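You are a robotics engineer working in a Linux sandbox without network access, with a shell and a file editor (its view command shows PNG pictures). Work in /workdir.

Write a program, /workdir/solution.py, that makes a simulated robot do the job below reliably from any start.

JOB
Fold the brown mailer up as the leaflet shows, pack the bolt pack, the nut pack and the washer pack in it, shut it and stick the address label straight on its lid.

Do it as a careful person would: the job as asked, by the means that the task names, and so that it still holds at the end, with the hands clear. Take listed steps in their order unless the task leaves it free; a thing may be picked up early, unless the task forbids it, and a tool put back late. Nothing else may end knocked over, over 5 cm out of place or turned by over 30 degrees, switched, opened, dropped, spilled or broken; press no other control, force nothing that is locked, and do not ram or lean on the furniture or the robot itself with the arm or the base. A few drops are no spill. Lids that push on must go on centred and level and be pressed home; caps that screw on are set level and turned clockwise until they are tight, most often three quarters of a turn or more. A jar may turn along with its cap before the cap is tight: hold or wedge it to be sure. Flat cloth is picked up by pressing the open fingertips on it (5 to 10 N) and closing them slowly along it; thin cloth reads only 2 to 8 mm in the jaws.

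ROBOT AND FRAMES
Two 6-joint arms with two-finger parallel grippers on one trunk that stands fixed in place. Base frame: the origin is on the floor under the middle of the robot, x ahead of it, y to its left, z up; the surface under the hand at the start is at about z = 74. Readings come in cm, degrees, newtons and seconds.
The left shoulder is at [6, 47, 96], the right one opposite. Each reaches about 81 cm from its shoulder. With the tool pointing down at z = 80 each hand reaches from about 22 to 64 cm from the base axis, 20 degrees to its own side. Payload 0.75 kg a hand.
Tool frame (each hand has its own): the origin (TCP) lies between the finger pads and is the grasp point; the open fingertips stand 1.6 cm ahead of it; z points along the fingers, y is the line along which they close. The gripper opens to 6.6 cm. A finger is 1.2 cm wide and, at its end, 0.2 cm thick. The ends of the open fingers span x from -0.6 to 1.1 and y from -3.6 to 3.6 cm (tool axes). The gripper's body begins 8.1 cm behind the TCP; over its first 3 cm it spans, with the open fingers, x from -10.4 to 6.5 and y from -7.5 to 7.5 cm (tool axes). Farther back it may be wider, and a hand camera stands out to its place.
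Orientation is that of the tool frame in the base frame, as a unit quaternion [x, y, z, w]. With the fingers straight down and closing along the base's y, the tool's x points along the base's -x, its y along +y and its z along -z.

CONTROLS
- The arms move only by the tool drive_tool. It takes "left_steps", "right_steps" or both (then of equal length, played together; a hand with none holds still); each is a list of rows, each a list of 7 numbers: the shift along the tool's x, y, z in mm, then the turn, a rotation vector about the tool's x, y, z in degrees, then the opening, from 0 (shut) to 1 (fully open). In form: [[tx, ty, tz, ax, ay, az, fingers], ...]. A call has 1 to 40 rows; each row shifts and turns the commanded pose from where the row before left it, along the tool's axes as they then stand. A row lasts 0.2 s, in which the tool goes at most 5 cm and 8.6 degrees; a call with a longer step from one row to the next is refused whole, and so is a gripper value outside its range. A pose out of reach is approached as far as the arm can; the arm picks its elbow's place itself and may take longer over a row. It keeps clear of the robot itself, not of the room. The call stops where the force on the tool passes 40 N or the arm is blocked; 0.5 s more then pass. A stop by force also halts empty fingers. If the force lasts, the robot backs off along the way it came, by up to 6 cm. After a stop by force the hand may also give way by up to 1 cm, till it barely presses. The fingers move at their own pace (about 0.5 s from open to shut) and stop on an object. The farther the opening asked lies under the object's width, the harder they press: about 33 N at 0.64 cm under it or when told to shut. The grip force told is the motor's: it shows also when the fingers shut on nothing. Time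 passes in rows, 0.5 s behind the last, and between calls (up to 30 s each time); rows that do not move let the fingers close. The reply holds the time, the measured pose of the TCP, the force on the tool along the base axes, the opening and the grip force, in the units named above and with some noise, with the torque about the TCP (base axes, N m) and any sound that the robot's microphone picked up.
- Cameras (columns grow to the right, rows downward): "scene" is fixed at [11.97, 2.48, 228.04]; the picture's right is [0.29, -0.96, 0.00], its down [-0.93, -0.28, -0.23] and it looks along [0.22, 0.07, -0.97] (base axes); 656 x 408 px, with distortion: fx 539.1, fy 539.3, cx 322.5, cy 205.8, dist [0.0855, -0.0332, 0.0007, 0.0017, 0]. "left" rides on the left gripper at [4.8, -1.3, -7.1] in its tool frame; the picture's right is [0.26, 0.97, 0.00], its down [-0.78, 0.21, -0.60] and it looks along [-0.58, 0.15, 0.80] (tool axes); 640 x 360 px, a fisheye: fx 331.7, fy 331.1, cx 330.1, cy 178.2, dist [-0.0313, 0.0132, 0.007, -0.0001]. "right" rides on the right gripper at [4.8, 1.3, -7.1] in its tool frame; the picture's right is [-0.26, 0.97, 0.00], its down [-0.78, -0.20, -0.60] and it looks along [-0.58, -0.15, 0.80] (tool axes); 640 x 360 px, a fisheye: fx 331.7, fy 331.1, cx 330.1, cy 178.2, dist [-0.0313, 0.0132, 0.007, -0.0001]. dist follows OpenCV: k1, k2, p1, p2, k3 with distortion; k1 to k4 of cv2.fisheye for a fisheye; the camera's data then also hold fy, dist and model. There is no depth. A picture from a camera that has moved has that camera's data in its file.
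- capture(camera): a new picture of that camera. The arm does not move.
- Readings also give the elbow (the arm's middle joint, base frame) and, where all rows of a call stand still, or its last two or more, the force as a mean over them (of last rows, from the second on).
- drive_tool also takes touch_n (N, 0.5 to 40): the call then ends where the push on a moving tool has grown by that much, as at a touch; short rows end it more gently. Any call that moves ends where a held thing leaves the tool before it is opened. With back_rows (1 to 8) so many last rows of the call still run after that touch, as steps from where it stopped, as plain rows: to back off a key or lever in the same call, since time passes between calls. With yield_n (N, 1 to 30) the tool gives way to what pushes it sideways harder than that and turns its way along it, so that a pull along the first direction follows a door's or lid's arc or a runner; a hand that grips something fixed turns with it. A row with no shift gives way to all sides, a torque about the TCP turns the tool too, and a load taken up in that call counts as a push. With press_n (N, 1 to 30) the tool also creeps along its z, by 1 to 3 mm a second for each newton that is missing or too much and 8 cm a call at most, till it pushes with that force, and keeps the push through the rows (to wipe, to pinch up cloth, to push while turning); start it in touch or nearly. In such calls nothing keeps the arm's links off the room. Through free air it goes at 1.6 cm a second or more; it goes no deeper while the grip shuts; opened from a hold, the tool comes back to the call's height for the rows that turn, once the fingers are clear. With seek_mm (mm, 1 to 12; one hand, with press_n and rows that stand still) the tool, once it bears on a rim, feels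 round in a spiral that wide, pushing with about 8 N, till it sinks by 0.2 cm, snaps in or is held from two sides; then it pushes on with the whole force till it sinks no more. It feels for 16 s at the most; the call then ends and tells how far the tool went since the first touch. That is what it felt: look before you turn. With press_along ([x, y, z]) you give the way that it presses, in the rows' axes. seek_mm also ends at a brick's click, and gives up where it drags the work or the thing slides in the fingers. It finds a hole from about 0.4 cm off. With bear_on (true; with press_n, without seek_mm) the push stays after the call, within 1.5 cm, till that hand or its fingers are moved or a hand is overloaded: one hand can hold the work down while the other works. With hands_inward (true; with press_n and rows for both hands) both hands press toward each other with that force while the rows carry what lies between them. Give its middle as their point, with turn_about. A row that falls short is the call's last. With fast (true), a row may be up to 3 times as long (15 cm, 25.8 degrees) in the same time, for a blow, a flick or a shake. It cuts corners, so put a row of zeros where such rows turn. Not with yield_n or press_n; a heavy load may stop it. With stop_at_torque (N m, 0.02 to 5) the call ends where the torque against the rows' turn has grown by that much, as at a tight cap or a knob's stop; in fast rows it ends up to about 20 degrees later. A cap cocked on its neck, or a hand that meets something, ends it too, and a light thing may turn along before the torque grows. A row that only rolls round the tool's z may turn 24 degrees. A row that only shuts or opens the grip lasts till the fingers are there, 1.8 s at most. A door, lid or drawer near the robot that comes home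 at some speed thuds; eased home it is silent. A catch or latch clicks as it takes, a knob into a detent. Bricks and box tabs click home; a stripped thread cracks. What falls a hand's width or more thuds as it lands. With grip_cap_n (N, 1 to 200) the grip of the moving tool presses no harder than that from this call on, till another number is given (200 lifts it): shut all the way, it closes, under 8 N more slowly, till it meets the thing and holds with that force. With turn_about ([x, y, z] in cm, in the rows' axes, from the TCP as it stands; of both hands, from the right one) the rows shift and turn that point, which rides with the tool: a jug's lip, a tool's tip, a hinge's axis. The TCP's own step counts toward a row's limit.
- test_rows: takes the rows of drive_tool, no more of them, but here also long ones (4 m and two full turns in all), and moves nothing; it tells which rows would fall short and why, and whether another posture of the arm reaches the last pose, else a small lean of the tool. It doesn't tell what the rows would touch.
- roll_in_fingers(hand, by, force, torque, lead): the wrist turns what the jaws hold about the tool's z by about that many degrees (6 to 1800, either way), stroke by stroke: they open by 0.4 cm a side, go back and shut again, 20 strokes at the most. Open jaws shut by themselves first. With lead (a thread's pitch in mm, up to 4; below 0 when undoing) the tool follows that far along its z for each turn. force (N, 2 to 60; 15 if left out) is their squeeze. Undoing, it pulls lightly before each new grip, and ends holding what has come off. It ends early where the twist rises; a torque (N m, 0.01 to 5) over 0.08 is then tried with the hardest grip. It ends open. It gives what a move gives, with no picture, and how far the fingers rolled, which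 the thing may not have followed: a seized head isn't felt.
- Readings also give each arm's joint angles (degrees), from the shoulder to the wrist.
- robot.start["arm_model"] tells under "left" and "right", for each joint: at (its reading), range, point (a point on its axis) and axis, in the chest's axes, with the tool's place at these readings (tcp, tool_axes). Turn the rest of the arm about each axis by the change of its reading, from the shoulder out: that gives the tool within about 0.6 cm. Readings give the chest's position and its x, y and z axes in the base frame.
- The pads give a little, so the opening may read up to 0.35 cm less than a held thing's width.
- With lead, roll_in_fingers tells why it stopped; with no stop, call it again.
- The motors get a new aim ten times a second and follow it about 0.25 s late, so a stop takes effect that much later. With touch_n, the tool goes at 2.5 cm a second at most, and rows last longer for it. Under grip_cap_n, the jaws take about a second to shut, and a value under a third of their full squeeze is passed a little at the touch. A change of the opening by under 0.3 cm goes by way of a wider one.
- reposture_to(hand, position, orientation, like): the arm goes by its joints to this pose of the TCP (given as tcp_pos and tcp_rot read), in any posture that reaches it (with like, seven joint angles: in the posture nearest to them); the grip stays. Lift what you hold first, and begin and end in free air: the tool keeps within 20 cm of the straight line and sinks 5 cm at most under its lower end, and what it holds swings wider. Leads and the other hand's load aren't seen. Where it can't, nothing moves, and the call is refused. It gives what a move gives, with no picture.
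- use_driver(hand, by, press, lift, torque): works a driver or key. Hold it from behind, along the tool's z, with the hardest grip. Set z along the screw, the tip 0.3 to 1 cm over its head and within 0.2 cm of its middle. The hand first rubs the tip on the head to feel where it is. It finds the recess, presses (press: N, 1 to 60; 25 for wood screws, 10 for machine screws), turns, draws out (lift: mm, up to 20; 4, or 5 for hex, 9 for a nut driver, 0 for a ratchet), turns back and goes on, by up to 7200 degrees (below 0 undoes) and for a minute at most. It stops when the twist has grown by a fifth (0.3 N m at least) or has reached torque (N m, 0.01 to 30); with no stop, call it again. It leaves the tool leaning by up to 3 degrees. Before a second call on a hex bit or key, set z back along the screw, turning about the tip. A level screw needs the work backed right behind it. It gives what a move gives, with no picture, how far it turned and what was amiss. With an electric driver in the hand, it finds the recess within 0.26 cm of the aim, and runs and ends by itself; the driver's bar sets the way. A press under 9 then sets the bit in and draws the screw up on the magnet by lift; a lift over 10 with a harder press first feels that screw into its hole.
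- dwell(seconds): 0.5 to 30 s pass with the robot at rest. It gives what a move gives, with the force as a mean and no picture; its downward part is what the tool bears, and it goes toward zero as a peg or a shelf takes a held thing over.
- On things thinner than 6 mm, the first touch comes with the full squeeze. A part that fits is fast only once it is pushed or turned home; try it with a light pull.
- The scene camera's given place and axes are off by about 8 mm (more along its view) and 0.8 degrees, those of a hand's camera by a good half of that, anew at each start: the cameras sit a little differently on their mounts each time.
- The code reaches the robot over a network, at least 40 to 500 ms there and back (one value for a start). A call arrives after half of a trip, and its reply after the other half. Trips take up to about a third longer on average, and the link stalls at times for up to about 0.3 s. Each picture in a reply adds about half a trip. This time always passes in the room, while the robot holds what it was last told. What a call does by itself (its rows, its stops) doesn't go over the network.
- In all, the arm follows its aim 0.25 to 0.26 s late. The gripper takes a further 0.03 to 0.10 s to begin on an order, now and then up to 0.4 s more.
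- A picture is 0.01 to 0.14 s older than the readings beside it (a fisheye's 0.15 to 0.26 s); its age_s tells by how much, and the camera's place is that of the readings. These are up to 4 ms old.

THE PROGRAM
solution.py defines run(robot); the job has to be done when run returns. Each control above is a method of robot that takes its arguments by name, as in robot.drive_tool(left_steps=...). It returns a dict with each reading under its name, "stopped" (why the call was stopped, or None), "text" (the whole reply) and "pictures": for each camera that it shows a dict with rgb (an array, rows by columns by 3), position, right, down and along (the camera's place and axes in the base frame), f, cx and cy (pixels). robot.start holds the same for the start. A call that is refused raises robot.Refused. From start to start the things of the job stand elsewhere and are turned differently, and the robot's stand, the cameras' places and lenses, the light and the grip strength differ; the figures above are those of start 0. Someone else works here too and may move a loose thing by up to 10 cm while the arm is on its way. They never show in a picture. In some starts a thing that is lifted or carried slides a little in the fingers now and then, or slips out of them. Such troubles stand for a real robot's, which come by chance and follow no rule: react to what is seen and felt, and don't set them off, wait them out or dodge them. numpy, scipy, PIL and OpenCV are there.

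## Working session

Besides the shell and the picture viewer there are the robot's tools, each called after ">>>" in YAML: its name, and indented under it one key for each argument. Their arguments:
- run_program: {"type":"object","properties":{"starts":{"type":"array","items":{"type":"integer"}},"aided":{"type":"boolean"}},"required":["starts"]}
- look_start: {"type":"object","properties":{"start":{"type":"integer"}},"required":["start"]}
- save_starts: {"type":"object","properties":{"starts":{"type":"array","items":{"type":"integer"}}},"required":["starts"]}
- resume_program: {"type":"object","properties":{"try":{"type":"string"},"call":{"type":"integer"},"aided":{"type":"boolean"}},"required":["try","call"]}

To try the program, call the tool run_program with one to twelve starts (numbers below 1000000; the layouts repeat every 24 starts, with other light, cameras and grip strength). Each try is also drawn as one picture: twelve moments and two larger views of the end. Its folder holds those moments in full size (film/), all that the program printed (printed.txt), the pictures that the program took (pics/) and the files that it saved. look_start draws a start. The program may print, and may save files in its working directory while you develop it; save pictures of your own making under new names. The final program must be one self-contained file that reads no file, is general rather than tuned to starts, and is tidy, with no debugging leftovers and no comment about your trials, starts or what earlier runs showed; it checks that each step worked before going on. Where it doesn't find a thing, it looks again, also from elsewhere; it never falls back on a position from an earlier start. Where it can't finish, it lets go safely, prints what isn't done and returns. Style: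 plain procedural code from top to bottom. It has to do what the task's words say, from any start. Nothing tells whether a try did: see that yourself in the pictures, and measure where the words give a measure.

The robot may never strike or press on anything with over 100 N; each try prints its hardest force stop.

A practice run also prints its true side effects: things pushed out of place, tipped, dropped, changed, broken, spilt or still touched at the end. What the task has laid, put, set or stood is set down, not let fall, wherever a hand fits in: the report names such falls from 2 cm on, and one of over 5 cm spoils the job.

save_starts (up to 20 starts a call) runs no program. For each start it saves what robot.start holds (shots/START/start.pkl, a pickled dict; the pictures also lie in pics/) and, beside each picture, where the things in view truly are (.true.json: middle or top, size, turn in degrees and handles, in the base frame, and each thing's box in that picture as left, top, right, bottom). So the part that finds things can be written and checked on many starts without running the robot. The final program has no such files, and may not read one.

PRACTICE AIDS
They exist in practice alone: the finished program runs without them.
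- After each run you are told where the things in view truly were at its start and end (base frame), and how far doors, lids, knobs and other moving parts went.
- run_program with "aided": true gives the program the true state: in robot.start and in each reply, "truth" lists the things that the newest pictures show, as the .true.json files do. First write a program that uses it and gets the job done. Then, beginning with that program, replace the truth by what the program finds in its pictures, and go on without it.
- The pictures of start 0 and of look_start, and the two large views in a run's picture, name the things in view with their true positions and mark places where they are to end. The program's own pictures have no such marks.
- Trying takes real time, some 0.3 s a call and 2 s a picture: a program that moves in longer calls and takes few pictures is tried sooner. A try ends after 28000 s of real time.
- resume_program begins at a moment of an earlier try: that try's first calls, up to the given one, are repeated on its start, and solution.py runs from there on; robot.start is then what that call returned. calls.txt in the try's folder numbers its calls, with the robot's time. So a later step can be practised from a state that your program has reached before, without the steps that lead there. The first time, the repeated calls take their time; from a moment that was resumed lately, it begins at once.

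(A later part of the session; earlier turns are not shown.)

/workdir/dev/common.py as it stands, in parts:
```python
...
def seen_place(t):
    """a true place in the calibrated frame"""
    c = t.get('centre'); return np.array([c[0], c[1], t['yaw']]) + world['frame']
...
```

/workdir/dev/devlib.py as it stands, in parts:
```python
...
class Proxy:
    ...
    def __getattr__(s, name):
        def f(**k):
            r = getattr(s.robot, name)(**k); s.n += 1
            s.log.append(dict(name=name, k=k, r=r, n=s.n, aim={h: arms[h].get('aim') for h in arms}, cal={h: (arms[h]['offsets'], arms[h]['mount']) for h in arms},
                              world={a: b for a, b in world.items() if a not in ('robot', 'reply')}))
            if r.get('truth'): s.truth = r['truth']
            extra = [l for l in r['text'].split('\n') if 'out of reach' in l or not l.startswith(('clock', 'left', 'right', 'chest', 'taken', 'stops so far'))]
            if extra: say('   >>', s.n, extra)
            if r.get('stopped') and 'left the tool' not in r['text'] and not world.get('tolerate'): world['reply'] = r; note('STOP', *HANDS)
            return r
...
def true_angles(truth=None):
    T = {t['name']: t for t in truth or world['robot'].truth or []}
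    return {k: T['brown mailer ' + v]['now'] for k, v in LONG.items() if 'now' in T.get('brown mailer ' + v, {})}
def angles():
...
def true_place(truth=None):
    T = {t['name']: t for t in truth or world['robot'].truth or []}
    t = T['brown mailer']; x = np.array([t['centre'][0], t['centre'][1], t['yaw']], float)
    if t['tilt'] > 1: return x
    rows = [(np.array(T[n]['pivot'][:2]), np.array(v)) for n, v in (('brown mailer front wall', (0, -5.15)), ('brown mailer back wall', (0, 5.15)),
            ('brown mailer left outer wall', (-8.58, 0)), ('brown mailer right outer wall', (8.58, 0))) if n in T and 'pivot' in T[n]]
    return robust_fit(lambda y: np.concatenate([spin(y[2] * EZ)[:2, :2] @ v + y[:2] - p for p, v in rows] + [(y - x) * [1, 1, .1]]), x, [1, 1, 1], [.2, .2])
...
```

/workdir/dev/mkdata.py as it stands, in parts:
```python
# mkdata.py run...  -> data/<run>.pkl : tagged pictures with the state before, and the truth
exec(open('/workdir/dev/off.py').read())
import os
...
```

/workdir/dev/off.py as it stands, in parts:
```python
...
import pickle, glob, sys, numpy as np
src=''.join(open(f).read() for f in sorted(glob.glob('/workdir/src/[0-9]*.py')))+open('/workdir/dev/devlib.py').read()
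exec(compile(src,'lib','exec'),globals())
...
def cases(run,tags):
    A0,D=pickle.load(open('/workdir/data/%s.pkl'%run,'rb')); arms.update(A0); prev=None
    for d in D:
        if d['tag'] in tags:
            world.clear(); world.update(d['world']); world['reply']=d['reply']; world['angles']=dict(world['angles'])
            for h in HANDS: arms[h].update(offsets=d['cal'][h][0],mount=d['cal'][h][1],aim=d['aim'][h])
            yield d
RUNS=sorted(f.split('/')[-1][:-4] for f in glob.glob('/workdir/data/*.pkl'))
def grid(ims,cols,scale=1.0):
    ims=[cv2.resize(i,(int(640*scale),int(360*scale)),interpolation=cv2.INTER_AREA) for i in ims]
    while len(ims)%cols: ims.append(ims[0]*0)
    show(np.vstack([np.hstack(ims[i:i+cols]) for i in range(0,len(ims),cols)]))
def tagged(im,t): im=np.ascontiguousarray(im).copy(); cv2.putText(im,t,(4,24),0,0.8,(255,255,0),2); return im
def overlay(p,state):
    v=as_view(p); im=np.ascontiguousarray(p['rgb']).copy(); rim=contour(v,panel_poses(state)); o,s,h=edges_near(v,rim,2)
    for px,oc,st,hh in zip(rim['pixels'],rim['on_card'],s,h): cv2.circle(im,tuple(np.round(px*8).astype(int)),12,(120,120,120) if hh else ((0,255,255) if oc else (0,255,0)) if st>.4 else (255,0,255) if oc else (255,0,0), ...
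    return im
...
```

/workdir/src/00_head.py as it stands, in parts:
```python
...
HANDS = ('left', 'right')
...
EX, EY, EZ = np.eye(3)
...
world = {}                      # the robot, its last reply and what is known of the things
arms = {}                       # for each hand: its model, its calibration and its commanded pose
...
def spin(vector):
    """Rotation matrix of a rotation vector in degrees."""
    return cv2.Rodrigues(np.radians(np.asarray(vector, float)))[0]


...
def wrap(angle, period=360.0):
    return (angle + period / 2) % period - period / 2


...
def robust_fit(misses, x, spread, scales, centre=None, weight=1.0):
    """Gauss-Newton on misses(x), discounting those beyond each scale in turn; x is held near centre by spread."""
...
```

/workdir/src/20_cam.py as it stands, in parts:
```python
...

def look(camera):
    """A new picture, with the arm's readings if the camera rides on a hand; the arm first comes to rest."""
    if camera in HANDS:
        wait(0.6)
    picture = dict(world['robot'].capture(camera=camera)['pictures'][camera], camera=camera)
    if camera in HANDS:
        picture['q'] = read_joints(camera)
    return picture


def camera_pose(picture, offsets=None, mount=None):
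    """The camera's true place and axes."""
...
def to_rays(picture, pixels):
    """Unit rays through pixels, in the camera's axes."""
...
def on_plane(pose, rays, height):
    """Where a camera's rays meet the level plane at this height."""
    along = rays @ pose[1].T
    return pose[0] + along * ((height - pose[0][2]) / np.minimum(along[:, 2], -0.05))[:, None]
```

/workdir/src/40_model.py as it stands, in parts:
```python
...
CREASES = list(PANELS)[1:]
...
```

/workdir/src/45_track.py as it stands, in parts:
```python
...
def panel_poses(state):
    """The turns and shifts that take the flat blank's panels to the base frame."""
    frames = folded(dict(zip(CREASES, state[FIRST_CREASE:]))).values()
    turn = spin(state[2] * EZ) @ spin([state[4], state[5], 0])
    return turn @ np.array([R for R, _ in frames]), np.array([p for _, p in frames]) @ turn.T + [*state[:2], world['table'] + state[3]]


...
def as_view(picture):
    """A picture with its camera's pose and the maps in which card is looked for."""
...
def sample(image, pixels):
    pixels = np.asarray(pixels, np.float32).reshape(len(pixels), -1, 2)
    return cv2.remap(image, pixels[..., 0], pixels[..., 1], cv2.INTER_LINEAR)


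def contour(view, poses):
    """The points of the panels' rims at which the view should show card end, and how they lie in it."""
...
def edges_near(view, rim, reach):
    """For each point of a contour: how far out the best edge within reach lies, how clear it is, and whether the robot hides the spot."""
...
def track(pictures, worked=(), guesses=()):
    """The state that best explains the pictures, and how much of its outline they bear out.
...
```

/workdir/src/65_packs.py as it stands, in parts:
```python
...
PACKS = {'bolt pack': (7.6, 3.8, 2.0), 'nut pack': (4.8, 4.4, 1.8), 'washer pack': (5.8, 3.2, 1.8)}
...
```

```bash
cd /workdir && python3 - <<'E'
import re
s=open('dev/devlib.py').read()
s=s.replace("world={a: b for a, b in world.items() if a not in ('robot', 'reply')}))","held={h: (arms[h]['held'], arms[h].get('wall')) for h in arms},\n                              world={a: (dict(b) if isinstance(b, dict) else b) for a, b in world.items() if a not in ('robot', 'reply')}))")
open('dev/devlib.py','w').write(s)
E
cat >> dev/off.py <<'E'
def replay(run):
    """inspect cases with priors rebuilt; the caller writes its result into A"""
    A=dict.fromkeys(CREASES,0.0)
    for d in cases(run,['inspect']):
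        g=d['goals'][0] if d['goals'] else ''; before=dict(A); held=[h for h in HANDS if .08<d['reply'][h+'_finger_gap']<.7]
        if g=='front': A['front']=88 if A['back']>35 else 82 if held else min(A['front']+14,30)
        elif g=='back': A.update(back=89,front=70)
        elif 'ear' in g: A[g]=86
        elif 'outer' in g and len(d['goals'])==1: A[g]=50
        elif 'outer' in g: A.update({g.split()[0]+p:90 for p in (' outer',' top',' inner',' front ear',' back ear')},front=90)
        elif g=='flap': A[g]=64
        elif 'wing' in g: A.update({g:63 if A[g]<50 else 98},back=86)
        elif g=='lid': A.update(lid=92,flap=88,back=89,front=86)
        elif A['front']>60 and held: A['front']=89
        world['angles']=A; d['before']=before
        yield d
E
cat > dev/t3.py <<'E'
exec(open('/workdir/dev/off.py').read())
rows=[]
for run in (sys.argv[1:] or RUNS):
    for d in replay(run):
        names=[t['name'] for t in d['truth']]
        if 'brown mailer' not in names or 'frame' not in world: continue
        tp=true_place(d['truth'])+world['frame']; A=true_angles(d['truth']); prior=dict(world['angles']); t=time.time()
        guesses=[{k:d['before'][k] for k in d['goals']}] if d['goals'] else []
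        st,q=track([d['pic']],d['goals'],guesses); E=dict(zip(CREASES,st[6:])); e=st[:3]-tp; e[2]=wrap(e[2])
        g={k:(round(prior[k]),round(E[k]),round(A[k]) if k in A else '?') for k in d['goals']}
        w=max(A,key=lambda k:abs(A[k]-E[k])) if A else None
        rows.append((run,d['n'],d['goals'][:1],e,q,g,(w,round(E[w]),round(A[w])) if w else None,time.time()-t,st,A,dict(prior)))
        world['angles'].update(E)
pickle.dump(rows,open('/tmp/rows%s.pkl'%len(sys.argv),'wb'))
if len(sys.argv)==2:
    for r in rows: print(r[1],r[3].round(1),'%.2f'%r[4],r[5],r[6],'%.1fs'%r[7])
E
python3 dev/t3.py 069_start11
```

```text
100 [-0.1  0.  -0.2] 0.94 {} ('left wing', 0, 0) 0.1s
117 [ 0.  -0.1  0. ] 0.99 {'front': (14, 16, 21)} ('front', 16, 21) 0.5s
135 [ 0.1 -0.   0.2] 0.99 {'front': (30, 37, 39)} ('front', 37, 39) 0.4s
154 [-0.1  0.   0. ] 0.92 {'front': (82, 82, 82)} ('front', 82, 82) 0.4s
175 [ 0.2  0.  -1.2] 0.79 {'back': (89, 90, 88)} ('front', 71, 72) 0.4s
188 [-0.   0.  -0.3] 0.80 {'front': (88, 87, 86)} ('left front ear', 0, -10) 0.4s
205 [ 0.2  0.  -0.9] 0.86 {'right back ear': (86, 87, '?')} ('left front ear', 0, -10) 0.3s
221 [-0.4 -0.2  1.3] 0.88 {'right front ear': (86, 98, '?')} ('left front ear', 0, -10) 0.4s
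244 [ 0.   0.  -0.1] 0.89 {'right outer': (50, 48, '?')} ('left front ear', 0, -10) 0.3s
261 [-0.1  0.1 -0.2] 0.85 {'right outer': (90, 80, '?'), 'right top': (90, 97, '?'), 'right inner': (90, 91, '?')} ('left front ear', 0, -10) 0.9s
279 [0.7 0.1 1.7] 0.76 {} ('left front ear', 0, -10) 0.1s
296 [-0.1 -0.1 -0.1] 0.85 {'left back ear': (86, 86, '?')} ('left front ear', 0, -10) 0.3s
310 [-0.  -0.  -0.3] 0.91 {'left front ear': (86, 91, 93)} ('right outer', 82, 89) 0.4s
328 [-0.1 -0.1  0.2] 0.90 {'left outer': (50, 48, '?')} ('right outer', 83, 89) 0.3s
345 [-0.  -0.2  0.3] 0.86 {'left outer': (90, 91, '?'), 'left top': (90, 99, 81), 'left inner': (90, 89, 98)} ('left top', 99, 81) 0.8s
354 [-0.  -0.2 -0.4] 0.88 {} ('left top', 99, 81) 0.1s
444 [ 0.  -0.1  0.3] 0.88 {'flap': (64, 63, '?')} ('left top', 99, 81) 0.3s
457 [-0.1 -0.2  0.3] 0.96 {'left wing': (63, 60, 62)} ('left inner', 89, 98) 0.3s
470 [-0.  -0.   0.1] 0.95 {'left wing': (98, 93, 94)} ('right inner', 91, 85) 0.3s
495 [ 0.1  0.1 -1.4] 0.99 {'right wing': (63, 60, 63)} ('left top', 99, 82) 0.3s
508 [-0.3 -0.2 -0.2] 1.00 {'right wing': (98, 96, 98)} ('left top', 99, 82) 0.3s
527 [-0.2 -0.  -0.2] 1.00 {'lid': (92, 107, 93)} ('left top', 99, 82) 0.4s
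553 [ 0.  -0.2  0.2] 0.99 {} ('left top', 99, 82) 0.1s
580 [ 0.2 -0.   0.5] 0.99 {} ('left top', 99, 82) 0.1s
```

```bash
cd /workdir && python3 dev/t3.py && cat > dev/st3.py <<'E'
exec(open('/workdir/dev/off.py').read())
rows=pickle.load(open('/tmp/rows1.pkl','rb'))
from collections import defaultdict
S=defaultdict(list)
for r in rows: S[(r[2][0] if r[2] else '-')+('+' if len(r[5])>1 else '')].append(r)
for k,v in S.items():
    E=np.array([r[3] for r in v]); q=np.array([r[4] for r in v])
    print('%-16s n%3d'%(k,len(v)),'mean',E.mean(0).round(2),'sd',E.std(0).round(2),'max',np.abs(E).max(0).round(1),'q %.2f %.2f'%(q.min(),np.median(q)),'t%.1f'%max(r[7] for r in v))
for r in rows:
    wrong=[k for k,v in r[5].items() if v[2]!='?' and abs(v[1]-v[2])>7 and 'top' not in k and 'inner' not in k and not (k=='lid' and v[2]>88)]
    if np.hypot(*r[3][:2])>.55 or abs(r[3][2])>2.2 or r[4]<.7 or wrong: print(r[0],r[1],r[3].round(1),'%.2f'%r[4],r[5],r[6])
E
python3 dev/st3.py
```

```text
-                n 60 mean [0.08 0.02 0.35] sd [0.22 0.14 0.58] max [1.  0.4 2.7] q 0.45 0.89 t0.6
front            n 50 mean [-0.02 -0.01  0.13] sd [0.09 0.12 0.3 ] max [0.2 0.3 0.9] q 0.60 0.94 t0.9
back             n 15 mean [-0.01 -0.1   0.28] sd [0.14 0.13 0.64] max [0.3 0.3 1.5] q 0.76 0.86 t0.4
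right back ear   n 12 mean [ 0.18 -0.02 -0.32] sd [0.19 0.11 0.55] max [0.5 0.3 1. ] q 0.71 0.84 t1.0
right front ear  n 12 mean [-0.2  -0.14  0.96] sd [0.14 0.11 0.63] max [0.4 0.4 1.8] q 0.74 0.85 t0.9
right outer      n 12 mean [ 0.04 -0.03  0.04] sd [0.13 0.1  0.59] max [0.3 0.2 1. ] q 0.68 0.84 t1.1
right outer+     n 14 mean [-0.05 -0.    0.12] sd [0.12 0.14 0.37] max [0.3 0.4 0.7] q 0.61 0.84 t1.7
left back ear    n 12 mean [0.02 0.06 0.41] sd [0.12 0.12 0.29] max [0.3 0.2 0.9] q 0.72 0.81 t1.1
left front ear   n 12 mean [0.07 0.07 0.03] sd [0.09 0.1  0.24] max [0.3 0.2 0.5] q 0.64 0.87 t1.1
left outer       n 12 mean [-0.06  0.01  0.56] sd [0.1  0.11 0.36] max [0.2 0.3 1.1] q 0.79 0.87 t0.4
left outer+      n 16 mean [-0.01 -0.1   0.43] sd [0.08 0.1  0.32] max [0.3 0.4 1. ] q 0.72 0.83 t1.5
flap             n 10 mean [0.28 0.08 0.41] sd [0.37 0.11 0.24] max [0.9 0.2 0.8] q 0.69 0.87 t0.9
left wing        n 20 mean [0.01 0.02 0.41] sd [0.16 0.11 0.31] max [0.4 0.2 1.1] q 0.78 0.90 t0.4
right wing       n 20 mean [ 0.06  0.04 -0.62] sd [0.17 0.16 0.42] max [0.4 0.4 1.4] q 0.74 0.92 t0.9
lid              n 17 mean [-0.07  0.09  0.1 ] sd [0.13 0.14 0.68] max [0.4 0.4 2.4] q 0.64 0.90 t1.1
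068_start3 522 [-0.4  0.3  0.4] 0.86 {'lid': (92, 91, 65)} ('lid', 91, 65)
068_start3 538 [-0.3  0.2 -0.1] 0.98 {'lid': (92, 108, 85)} ('lid', 108, 85)
069_start1 135 [-0.1 -0.   0.6] 0.96 {'front': (14, 16, 24)} ('front', 16, 24)
069_start11 279 [0.7 0.1 1.7] 0.76 {} ('left front ear', 0, -10)
069_start16 447 [0.8 0.1 0.3] 0.88 {'flap': (64, 61, '?')} ('left inner', 89, 98)
069_start17 111 [ 0.   0.1 -0.7] 0.48 {} ('back', 0, 0)
069_start17 127 [ 0.1  0.1 -0.2] 0.45 {} ('back', 0, 0)
069_start17 178 [-0.   0.  -0.6] 0.60 {'front': (82, 85, 82)} ('front', 85, 82)
069_start17 307 [ 0.3 -0.2  0.4] 0.65 {} ('left front ear', 0, -12)
069_start17 339 [ 0.2  0.  -0.1] 0.64 {'left front ear': (86, 91, 95)} ('right outer', 80, 89)
069_start17 472 [0.8 0.1 0.5] 0.69 {'flap': (64, 60, '?')} ('right outer', 80, 89)
069_start17 556 [ 0.1  0.4 -0.6] 0.64 {'lid': (92, 103, 92)} ('left top', 99, 83)
069_start2 289 [ 1.  -0.1  1.6] 0.91 {} ('right top', 99, 85)
069_start2 352 [ 0.3 -0.4  0.5] 0.91 {'left outer': (90, 80, 90), 'left top': (90, 97, 80), 'left inner': (90, 91, 99)} ('left top', 97, 80)
069_start4 258 [-0.2 -0.1  0.9] 0.68 {'right outer': (50, 49, '?')} ('left front ear', 0, -13)
069_start4 274 [-0.3 -0.1  0.3] 0.61 {'right outer': (90, 80, '?'), 'right top': (90, 82, '?'), 'right inner': (90, 90, '?')} ('left front ear', 0, -13)
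069_start4 293 [0.4 0.4 2.7] 0.66 {} ('left front ear', 0, -13)
069_start4 557 [-0.2  0.1  2.4] 0.72 {'lid': (92, 91, 52)} ('flap', 88, 36)
069_start4 575 [-0.   0.2  0.6] 0.64 {'lid': (92, 89, 53)} ('flap', 88, 34)
069_start4 594 [-0.   0.2 -0.2] 0.95 {'lid': (92, 92, 55)} ('flap', 88, -4)
069_start6 398 [0.6 0.1 0.9] 0.83 {} ('left top', 99, 81)
069_start6 571 [-0.1  0.1  0.4] 0.76 {'lid': (92, 105, 52)} ('lid', 105, 52)
069_start6 589 [0.  0.  0.2] 0.98 {'lid': (92, 105, 54)} ('flap', 88, 8)
069_start8 480 [0.9 0.2 0.8] 0.77 {'flap': (64, 61, '?')} ('left top', 99, 80)
```

```bash
cd /workdir && cat > dev/v3.py <<'E'
exec(open('/workdir/dev/off.py').read())
rows={(r[0],r[1]):r for r in pickle.load(open('/tmp/rows1.pkl','rb'))}
ims=[]
for a in sys.argv[1:]:
    run,n=a.split(':'); run=run if '_' in run else '069_start'+run
    for d in cases(run,['inspect']):
        if d['n']==int(n):
            r=rows[run,int(n)]; ims.append(tagged(overlay(d['pic'],r[8]),a)); print(a,{k:round(v) for k,v in r[9].items() if k in('back','lid','flap','front')},r[8][3:10].round(1))
grid(ims,3,0.8)
E
python3 dev/v3.py 068_start3:522 068_start3:538 4:557 4:594 6:571 6:589 16:447 2:289 17:127
```

```text
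068_start3:522 {'lid': 65, 'flap': 97} [-0.  -0.  -0.  86.7 89.9 91.2 88. ]
068_start3:538 {'front': 85, 'back': 92, 'lid': 85, 'flap': 93} [ -0.    0.   -0.1  85.7  90.8 107.6  88. ]
4:557 {'front': 86, 'lid': 52, 'flap': 36} [-0.  -0.   0.  86.4 88.8 90.8 88. ]
4:594 {'front': 84, 'lid': 55, 'flap': -4} [ 0.   0.  -0.  85.7 88.6 91.8 88. ]
6:571 {'front': 85, 'lid': 52, 'flap': 36} [  0.   -0.   -0.   86.7  89.9 104.5  88. ]
6:589 {'front': 84, 'lid': 54, 'flap': 8} [  0.    0.    0.   86.2  89.9 104.8  88. ]
16:447 {'front': 89, 'back': 86, 'lid': 1} [-0.   0.   0.  89.6 91.4  0.1 60.8]
2:289 {'front': 89, 'back': 90, 'lid': 1, 'flap': 0} [-0.   0.   0.1 88.4 92.8  0.1  0. ]
17:127 {'front': 0, 'back': 0, 'lid': 0} [-0.  -0.1  0.  -0.  -0.3 -0.2 -0. ]
```

View /workdir/v/m.png

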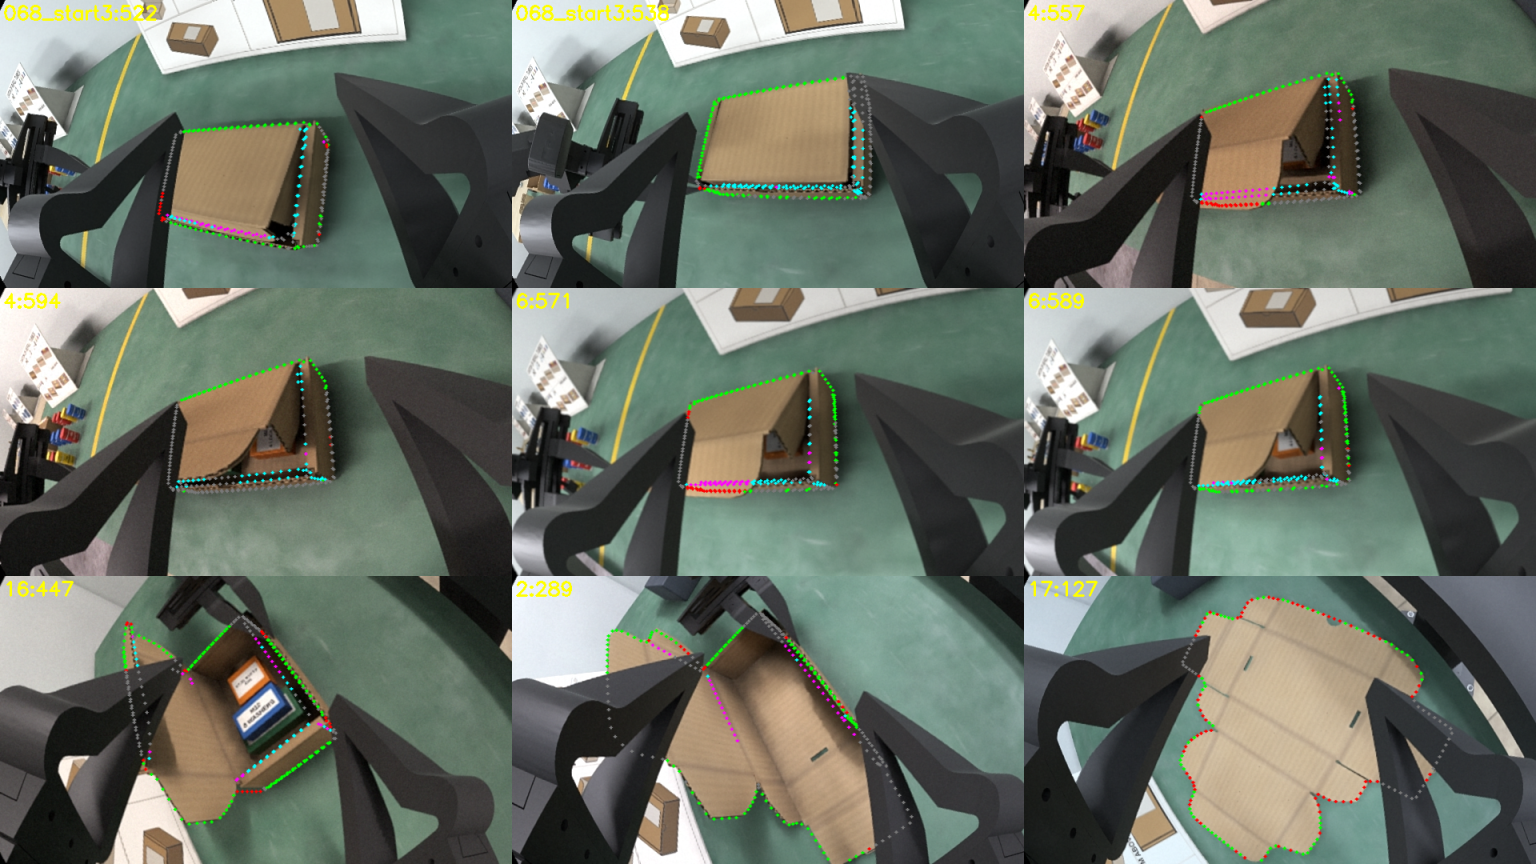

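```bash
cd /workdir && cat > dev/t4.py <<'E'
exec(open('/workdir/dev/off.py').read())
rows={(r[0],r[1]):r for r in pickle.load(open('/tmp/rows1.pkl','rb'))}
for run in RUNS:
    S={}
    for d in cases(run,['inspect']):
        if (run,d['n']) not in rows: continue
        st=rows[run,d['n']][8]; v=as_view(d['pic']); rim=contour(v,panel_poses(st)); o,s,h=edges_near(v,rim,2); k=~h&~rim['on_card']
        sm=cv2.GaussianBlur(d['pic']['rgb'].astype(np.float32),(0,0),.8)
        i=sample(sm,rim['pixels'][k]-6*rim['normals'][k])[:,0]; e=sample(sm,rim['pixels'][k]+6*rim['normals'][k])[:,0]
        S.setdefault(d['pic']['camera'],[]).append(np.c_[i,e,s[k]])
    for c,L in S.items():
        L=np.vstack(L); f=lambda a:((a[:,0]-a[:,1])/(a.sum(1)+20),(a[:,1]-a[:,2])/(a.sum(1)+20),a.sum(1))
        r,y,t=f(L[:,:3]); mr,my,mt=f(L[:,3:6]); P=lambda a:np.round(np.percentile(a,[15,50,90])*(1000 if abs(a).max()<2 else 1)).astype(int)
        print(run[4:],c[0],'card',P(r),P(y),P(t),'mat',P(mr)[:2],P(my),P(mt),'s',P(L[:,6])[:2])
E
python3 dev/t4.py
```

```text
start3 l card [58 66 74] [66 72 82] [217 288 436] mat [-83 -73] [33 40 47] [204 259 347] s [510 612]
start3 r card [45 51 70] [65 70 92] [168 333 477] mat [-87 -75] [29 38 50] [173 299 394] s [453 572]
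start0 l card [60 62 65] [66 70 75] [443 527 573] mat [-83 -73] [40 47 53] [304 382 430] s [559 620]
start0 r card [61 62 64] [65 68 73] [433 468 508] mat [-79 -69] [31 44 51] [303 352 405] s [521 574]
start1 l card [56 62 71] [66 72 82] [207 274 423] mat [-85 -75] [35 41 49] [186 247 330] s [447 583]
start1 r card [56 64 84] [ 71  77 100] [135 252 386] mat [-82 -68] [35 45 58] [149 247 321] s [471 581]
start11 l card [61 68 83] [67 74 86] [226 315 508] mat [-79 -68] [36 43 53] [223 302 439] s [528 602]
start11 r card [63 69 93] [67 74 98] [141 277 478] mat [-74 -61] [33 42 57] [154 280 389] s [521 608]
start13 l card [43 49 61] [64 69 81] [163 267 457] mat [-96 -85] [31 38 47] [160 230 388] s [287 549]
start13 r card [47 52 73] [63 67 92] [176 364 480] mat [-87 -71] [25 36 52] [197 303 388] s [415 545]
start16 l card [70 77 98] [76 82 98] [189 320 466] mat [-73 -62] [45 55 65] [169 278 361] s [554 620]
start16 r card [62 68 89] [ 74  79 100] [130 247 369] mat [-77 -66] [42 49 62] [153 219 294] s [551 629]
start17 l card [35 43 51] [51 58 66] [231 340 545] mat [-98 -87] [18 25 34] [204 307 435] s [ 66 496]
start17 r card [52 59 74] [53 59 76] [204 366 515] mat [-79 -68] [14 23 39] [223 320 420] s [379 539]
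start2 l card [51 58 80] [58 64 81] [178 320 470] mat [-83 -71] [23 31 41] [184 292 430] s [515 593]
start2 r card [63 69 90] [63 70 91] [142 286 426] mat [-77 -66] [31 39 50] [165 262 336] s [512 596]
start4 l card [72 80 92] [72 78 87] [180 271 397] mat [-73 -63] [44 50 57] [170 234 308] s [572 633]
start4 r card [ 74  85 100] [ 72  79 100] [133 362 463] mat [-63 -51] [40 52 67] [132 312 398] s [196 607]
start5 l card [45 50 59] [65 70 82] [186 259 417] mat [-95 -86] [32 39 46] [171 240 327] s [356 580]
start5 r card [67 74 92] [ 79  84 105] [138 307 441] mat [-72 -60] [46 55 68] [156 273 363] s [347 572]
start6 l card [70 75 91] [72 78 91] [191 296 468] mat [-73 -63] [44 52 60] [180 260 361] s [525 630]
start6 r card [52 58 71] [68 74 94] [168 359 508] mat [-85 -72] [33 43 63] [183 309 461] s [339 545]
start8 l card [53 58 67] [66 73 87] [231 326 560] mat [-87 -77] [38 45 53] [216 305 419] s [419 564]
start8 r card [50 55 74] [67 74 96] [164 342 507] mat [-87 -74] [36 44 54] [191 312 399] s [483 580]
start9 l card [58 63 77] [68 75 85] [159 275 433] mat [-84 -74] [38 47 56] [156 227 345] s [259 592]
start9 r card [59 64 81] [73 77 98] [146 292 418] mat [-78 -66] [40 49 66] [165 252 335] s [345 595]
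```

```bash
cd /workdir && grep -h MOVED runs/06[5-9]*/out.txt | cut -c1-110 | head -20; cat > dev/v4.py <<'E'
exec(open('/workdir/dev/off.py').read())
ims=[]
for a in sys.argv[3:]:
    run,tag,k=a.split(':'); run=run if '_' in run else '069_start'+run
    D=list(cases(run,[tag])); d=D[int(k)]; ims.append(tagged(d['pic']['rgb'],a))
grid(ims,int(sys.argv[1]),float(sys.argv[2]))
E
python3 dev/v4.py 3 0.8 5:packs:0 "5:pack close:0" 5:packed:2 5:label:0 "5:label close:0" "5:label held:0" "5:label over:0" "5:label over:1" 5:inspect:-1
```

```text
MOVED nut pack [48.13 33.   87.68] [47.73 33.5  87.68]
MOVED nut pack [47.73 33.5  87.68] [43.73 39.5  88.68]
MOVED nut pack [46.43 42.07 24.43] [39.33 45.47 23.43]
```

View /workdir/v/m.png

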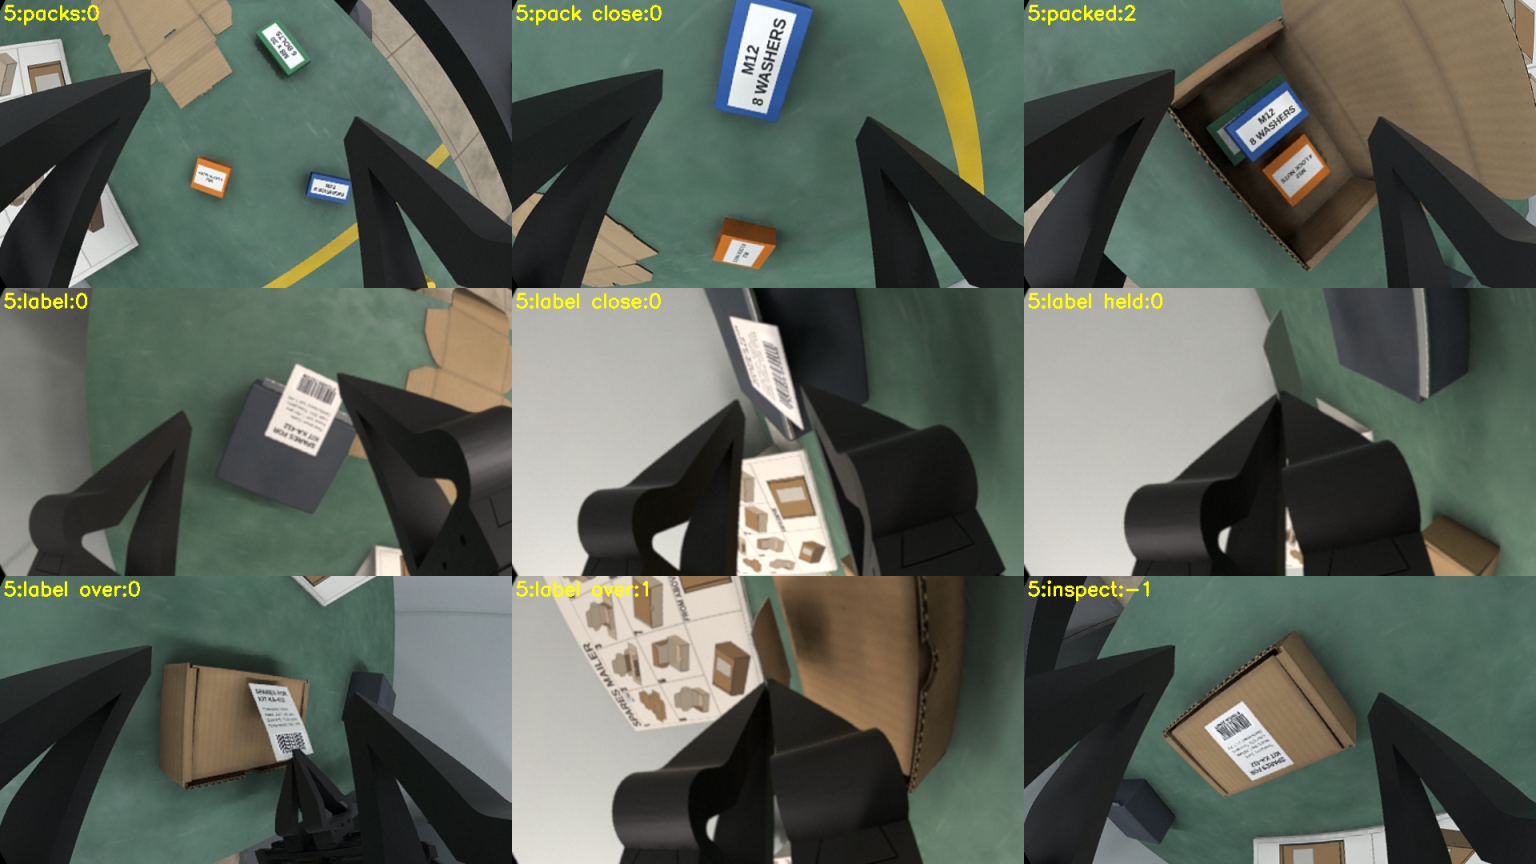

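```bash
cd /workdir && python3 - <<'E'
s=open('src/20_cam.py').read()
s=s.replace('''def look(camera):''','''MAT_COLOUR = np.array([89.3, 112.3, 98.5])


def balanced(picture):
    """The picture without its camera's colour cast, which is told from the green mat."""
    rgb, key = picture['rgb'].astype(np.float32), picture['camera'] + ' gains'
    pixels = cv2.blur(rgb, (3, 3))[::4, ::4].reshape(-1, 3) + 1
    r, g, b = (pixels / pixels.sum(axis=1, keepdims=True)).T
    mat = (g - r > 0.04) & (g - r < 0.13) & (g > b) & (pixels.sum(axis=1) > 170)
    if mat.mean() > (0.2 if key in world else 0.02):
        gains = np.median(MAT_COLOUR / pixels[mat], axis=0)
        world[key] = (gains / gains.mean()).astype(np.float32)
    return dict(picture, rgb=rgb * world.get(key, 1))


def look(camera):''')
s=s.replace("picture = dict(world['robot'].capture(camera=camera)['pictures'][camera], camera=camera)","picture = balanced(dict(world['robot'].capture(camera=camera)['pictures'][camera], camera=camera))")
open('src/20_cam.py','w').write(s)
s=open('dev/off.py').read()
s=s.replace("            yield d\nRUNS","            d['raw']=d['pic']['rgb']; d['pic']=balanced(d['pic']); yield d\nRUNS").replace("im=np.ascontiguousarray(p['rgb']).copy()","im=np.clip(p['rgb'],0,255).astype(np.uint8)").replace("def tagged(im,t): im=np.ascontiguousarray(im).copy()","def tagged(im,t): im=np.ascontiguousarray(np.clip(im,0,255).astype(np.uint8))")
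open('dev/off.py','w').write(s)
E
cat > src/47_sheets.py <<'E'


# ---------------------------------------------------------------- seeing white sheets: the label and the packs' stickers

def white_patches(picture):
    """For each white patch, at several thresholds: the rays round it and the colour that borders on it."""
    if 'patches' not in picture:
        smooth = cv2.GaussianBlur(picture['rgb'], (0, 0), 0.7)
        whiteness, picture['patches'] = 2 * smooth.min(axis=2) - smooth.max(axis=2), []
        for level in (55, 85, 125):
            white = cv2.morphologyEx((whiteness > level).astype(np.uint8), cv2.MORPH_CLOSE, np.ones((3, 3), np.uint8))
            for line in cv2.findContours(white, cv2.RETR_LIST, cv2.CHAIN_APPROX_NONE)[0]:
                if -cv2.contourArea(line, True) > 50:
                    pixels = line[::1 + len(line) // 150, 0].astype(float)
                    pixels = pixels[np.all((pixels > 0) & (pixels < np.array(white.shape[::-1]) - 1), axis=1)]
                    if len(pixels) > 20:
                        outside = pixels + 0.14 * (pixels - pixels.mean(axis=0))
                        picture['patches'].append((to_rays(picture, pixels), np.median(sample(smooth, outside)[:, 0], axis=0)))
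    return picture['patches']


def fit_sheet(points, size):
    """The place (x, y, yaw) of a rectangle whose rim runs through these points, and how well it does."""
    def local(x):
        return (points - x[:2]) @ spin(x[2] * EZ)[:2, :2]

    def misses(x):
        return np.max(np.abs(local(x)) - np.array(size) / 2, axis=1) - x[3]

    middle, sides, yaw = cv2.minAreaRect(points.astype(np.float32))
    best = (0.0, None)
    if 0.7 * min(size) < min(sides) and max(sides) < 1.3 * max(size):
        for turn, way in product((0, 90), (0, -1, 1)):
            lacking = np.array(size) - (sides[::-1] if turn else sides)
            if lacking.min() < -0.8 or (way and lacking.max() < 0.5):
                continue
            shift = spin((yaw + turn) * EZ)[:2, :2] @ (way * lacking / 2 * (lacking == lacking.max()))
            x = robust_fit(misses, [*(middle + shift), yaw + turn, 0], [1, 1, 10, 0.02], [0.3, 0.15, 0.08, 0.08])
            near = np.abs(misses(x)) < 0.15
            bearings = np.arctan2(*(local(x)[near] / size).T)
            quality = near.mean() * len(np.unique(np.floor(bearings * 6 / np.pi))) / 12
            if quality > best[0]:
                best = (quality, x[:3])
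    return best


def find_sheet(picture, axes, origin, size, suits=lambda colour: True):
    """The best white rectangle of this size in a plane: how well it fits, and its place (x, y, yaw) in the plane's axes."""
    p, R = camera_pose(picture)
    pose = ((p - origin) @ axes, axes.T @ R)
    fits = [fit_sheet(on_plane(pose, rays, 0)[:, :2], size) for rays, colour in white_patches(picture) if suits(colour)]
    return max(fits + [(0.0, None)], key=lambda fit: fit[0])
E
cat > dev/t5.py <<'E'
exec(open('/workdir/dev/off.py').read())
S={n:[] for n in PACKS}
for run in RUNS:
    for d in cases(run,['packs','pack close','packed']):
        T={t['name']:t for t in d['truth']}; pose=camera_pose(d['pic'])
        for n in PACKS:
            if n not in T: continue
            tp=seen_place(T[n]); z=T[n]['centre'][2]+PACKS[n][2]/2+world['table']-74; c=[]
            for rays,col in white_patches(d['pic']):
                P=on_plane(pose,rays,z)[:,:2]; m,s,a=cv2.minAreaRect(P.astype(np.float32))
                if np.hypot(*(m-tp[:2]))<.5 and 1.5<min(s) and max(s)<PACKS[n][0]:
                    L=(P-m)@spin(tp[2]*EZ)[:2,:2]; S[n].append((*np.ptp(L,axis=0),*(col/col.sum()),col.sum()))
for n,v in S.items(): print(n,len(v)); print(np.percentile(v,[2,20,50,80,98],axis=0))
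E
python3 dev/t5.py; grep -h '^blank' runs/069*/out.txt | cut -c1-90 | head -12; grep -h -i 'click\|sound' runs/069_start5/out.txt | cut -c1-160 | head
```

```text
blank [ 44.  -14.5 348. ] 1007.638427734375 [ 45.99 -15.68 -14.25]
blank [ 29.  -7. 264.] 984.2162475585938 [ 28.    -7.28 -96.01]
blank [ 28.    4.5 276. ] 908.8731079101562 [ 30.07   2.2  -81.83]
blank [ 37.5  -4.5 294. ] 782.0546264648438 [ 37.59  -4.21 -65.04]
blank [ 39.5  -4.5 246. ] 1073.2049560546875 [  37.87   -5.59 -114.16]
blank [ 29.  -4. 288.] 983.9893798828125 [ 29.2   -4.19 -70.99]
blank [ 30.  -14.5 288. ] 903.9943237304688 [ 33.3  -13.9  -73.01]
blank [ 44.5  -6.  198. ] 1045.8443603515625 [  43.29   -5.81 -161.93]
blank [46. -7. 84.] 1041.25634765625 [44.5  -6.38 83.99]
blank [ 40.5  -2.  156. ] 1014.8361206054688 [ 40.5  -0.7 156. ]
blank [ 41.5 -12.5  66. ] 1003.6348876953125 [ 42.71 -12.01  65.03]
blank [ 35.   -9.5 282. ] 1023.2090454101562 [ 35.31  -9.37 -79.14]
   >> 297 ['heard: click']
   >> 377 ['heard: click']Traceback (most recent call last):
  File "/workdir/dev/t5.py", line 8, in <module>
    tp=seen_place(T[n]); z=T[n]['centre'][2]+PACKS[n][2]/2+world['table']-74; c=[]
       ^^^^^^^^^^
NameError: name 'seen_place' is not defined. Did you mean: 'search_place'?
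```

```bash
cd /workdir && sed -i "s#+open('/workdir/dev/devlib.py').read()#+open('/workdir/dev/devlib.py').read()+open('/workdir/dev/common.py').read()#" dev/off.py && python3 dev/t5.py; for r in runs/069*; do echo $r $(grep -h -o "heard: [a-z ,]*\|DONE roll the [a-z]*\|NOT DONE roll\|DONE shut the lid" $r/out.txt | tr '\n' ';' | sed 's/heard: //g; s/DONE roll the/OK/g'); done
```

```text
bolt pack 161
[[  6.3    2.27   0.24   0.41   0.3  177.3 ]
 [  6.52   2.35   0.25   0.42   0.31 216.06]
 [  6.62   2.4    0.26   0.43   0.31 265.97]
 [  6.74   2.47   0.26   0.44   0.31 332.56]
 [  6.91   2.59   0.28   0.45   0.32 410.3 ]]
nut pack 158
[[  3.92   2.49   0.44   0.31   0.13 285.  ]
 [  4.05   2.58   0.48   0.31   0.15 345.92]
 [  4.1    2.65   0.52   0.32   0.16 391.45]
 [  4.15   2.69   0.54   0.32   0.2  479.72]
 [  4.26   2.78   0.56   0.34   0.23 544.4 ]]
washer pack 142
[[  4.89   1.85   0.19   0.3    0.41 263.93]
 [  4.98   1.94   0.19   0.3    0.45 290.97]
 [  5.03   1.99   0.2    0.31   0.49 346.24]
 [  5.1    2.04   0.23   0.31   0.5  431.75]
 [  5.24   2.12   0.27   0.32   0.51 532.66]]
runs/069_start0
runs/069_start1 click;OK right;click;OK left;DONE shut the lid;
runs/069_start11 click;OK right;click;OK left;DONE shut the lid;
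runs/069_start13 click;OK right;NOT DONE roll;NOT DONE roll;NOT DONE roll;
runs/069_start16 click;OK right;click;OK left;DONE shut the lid;
runs/069_start17 click;OK right;click;OK left;DONE shut the lid;
runs/069_start2 click;OK right;click;OK left;DONE shut the lid;
runs/069_start4 click;OK right;click;OK left;DONE shut the lid;DONE shut the lid;DONE shut the lid;DONE shut the lid;
runs/069_start5 NOT DONE roll;click;OK right;click;OK left;DONE shut the lid;
runs/069_start6 click;OK right;click;OK left;DONE shut the lid;DONE shut the lid;DONE shut the lid;DONE shut the lid;
runs/069_start8 click;OK right;click;OK left;DONE shut the lid;
runs/069_start9 NOT DONE roll;click;OK right;NOT DONE roll;NOT DONE roll;NOT DONE roll;
```

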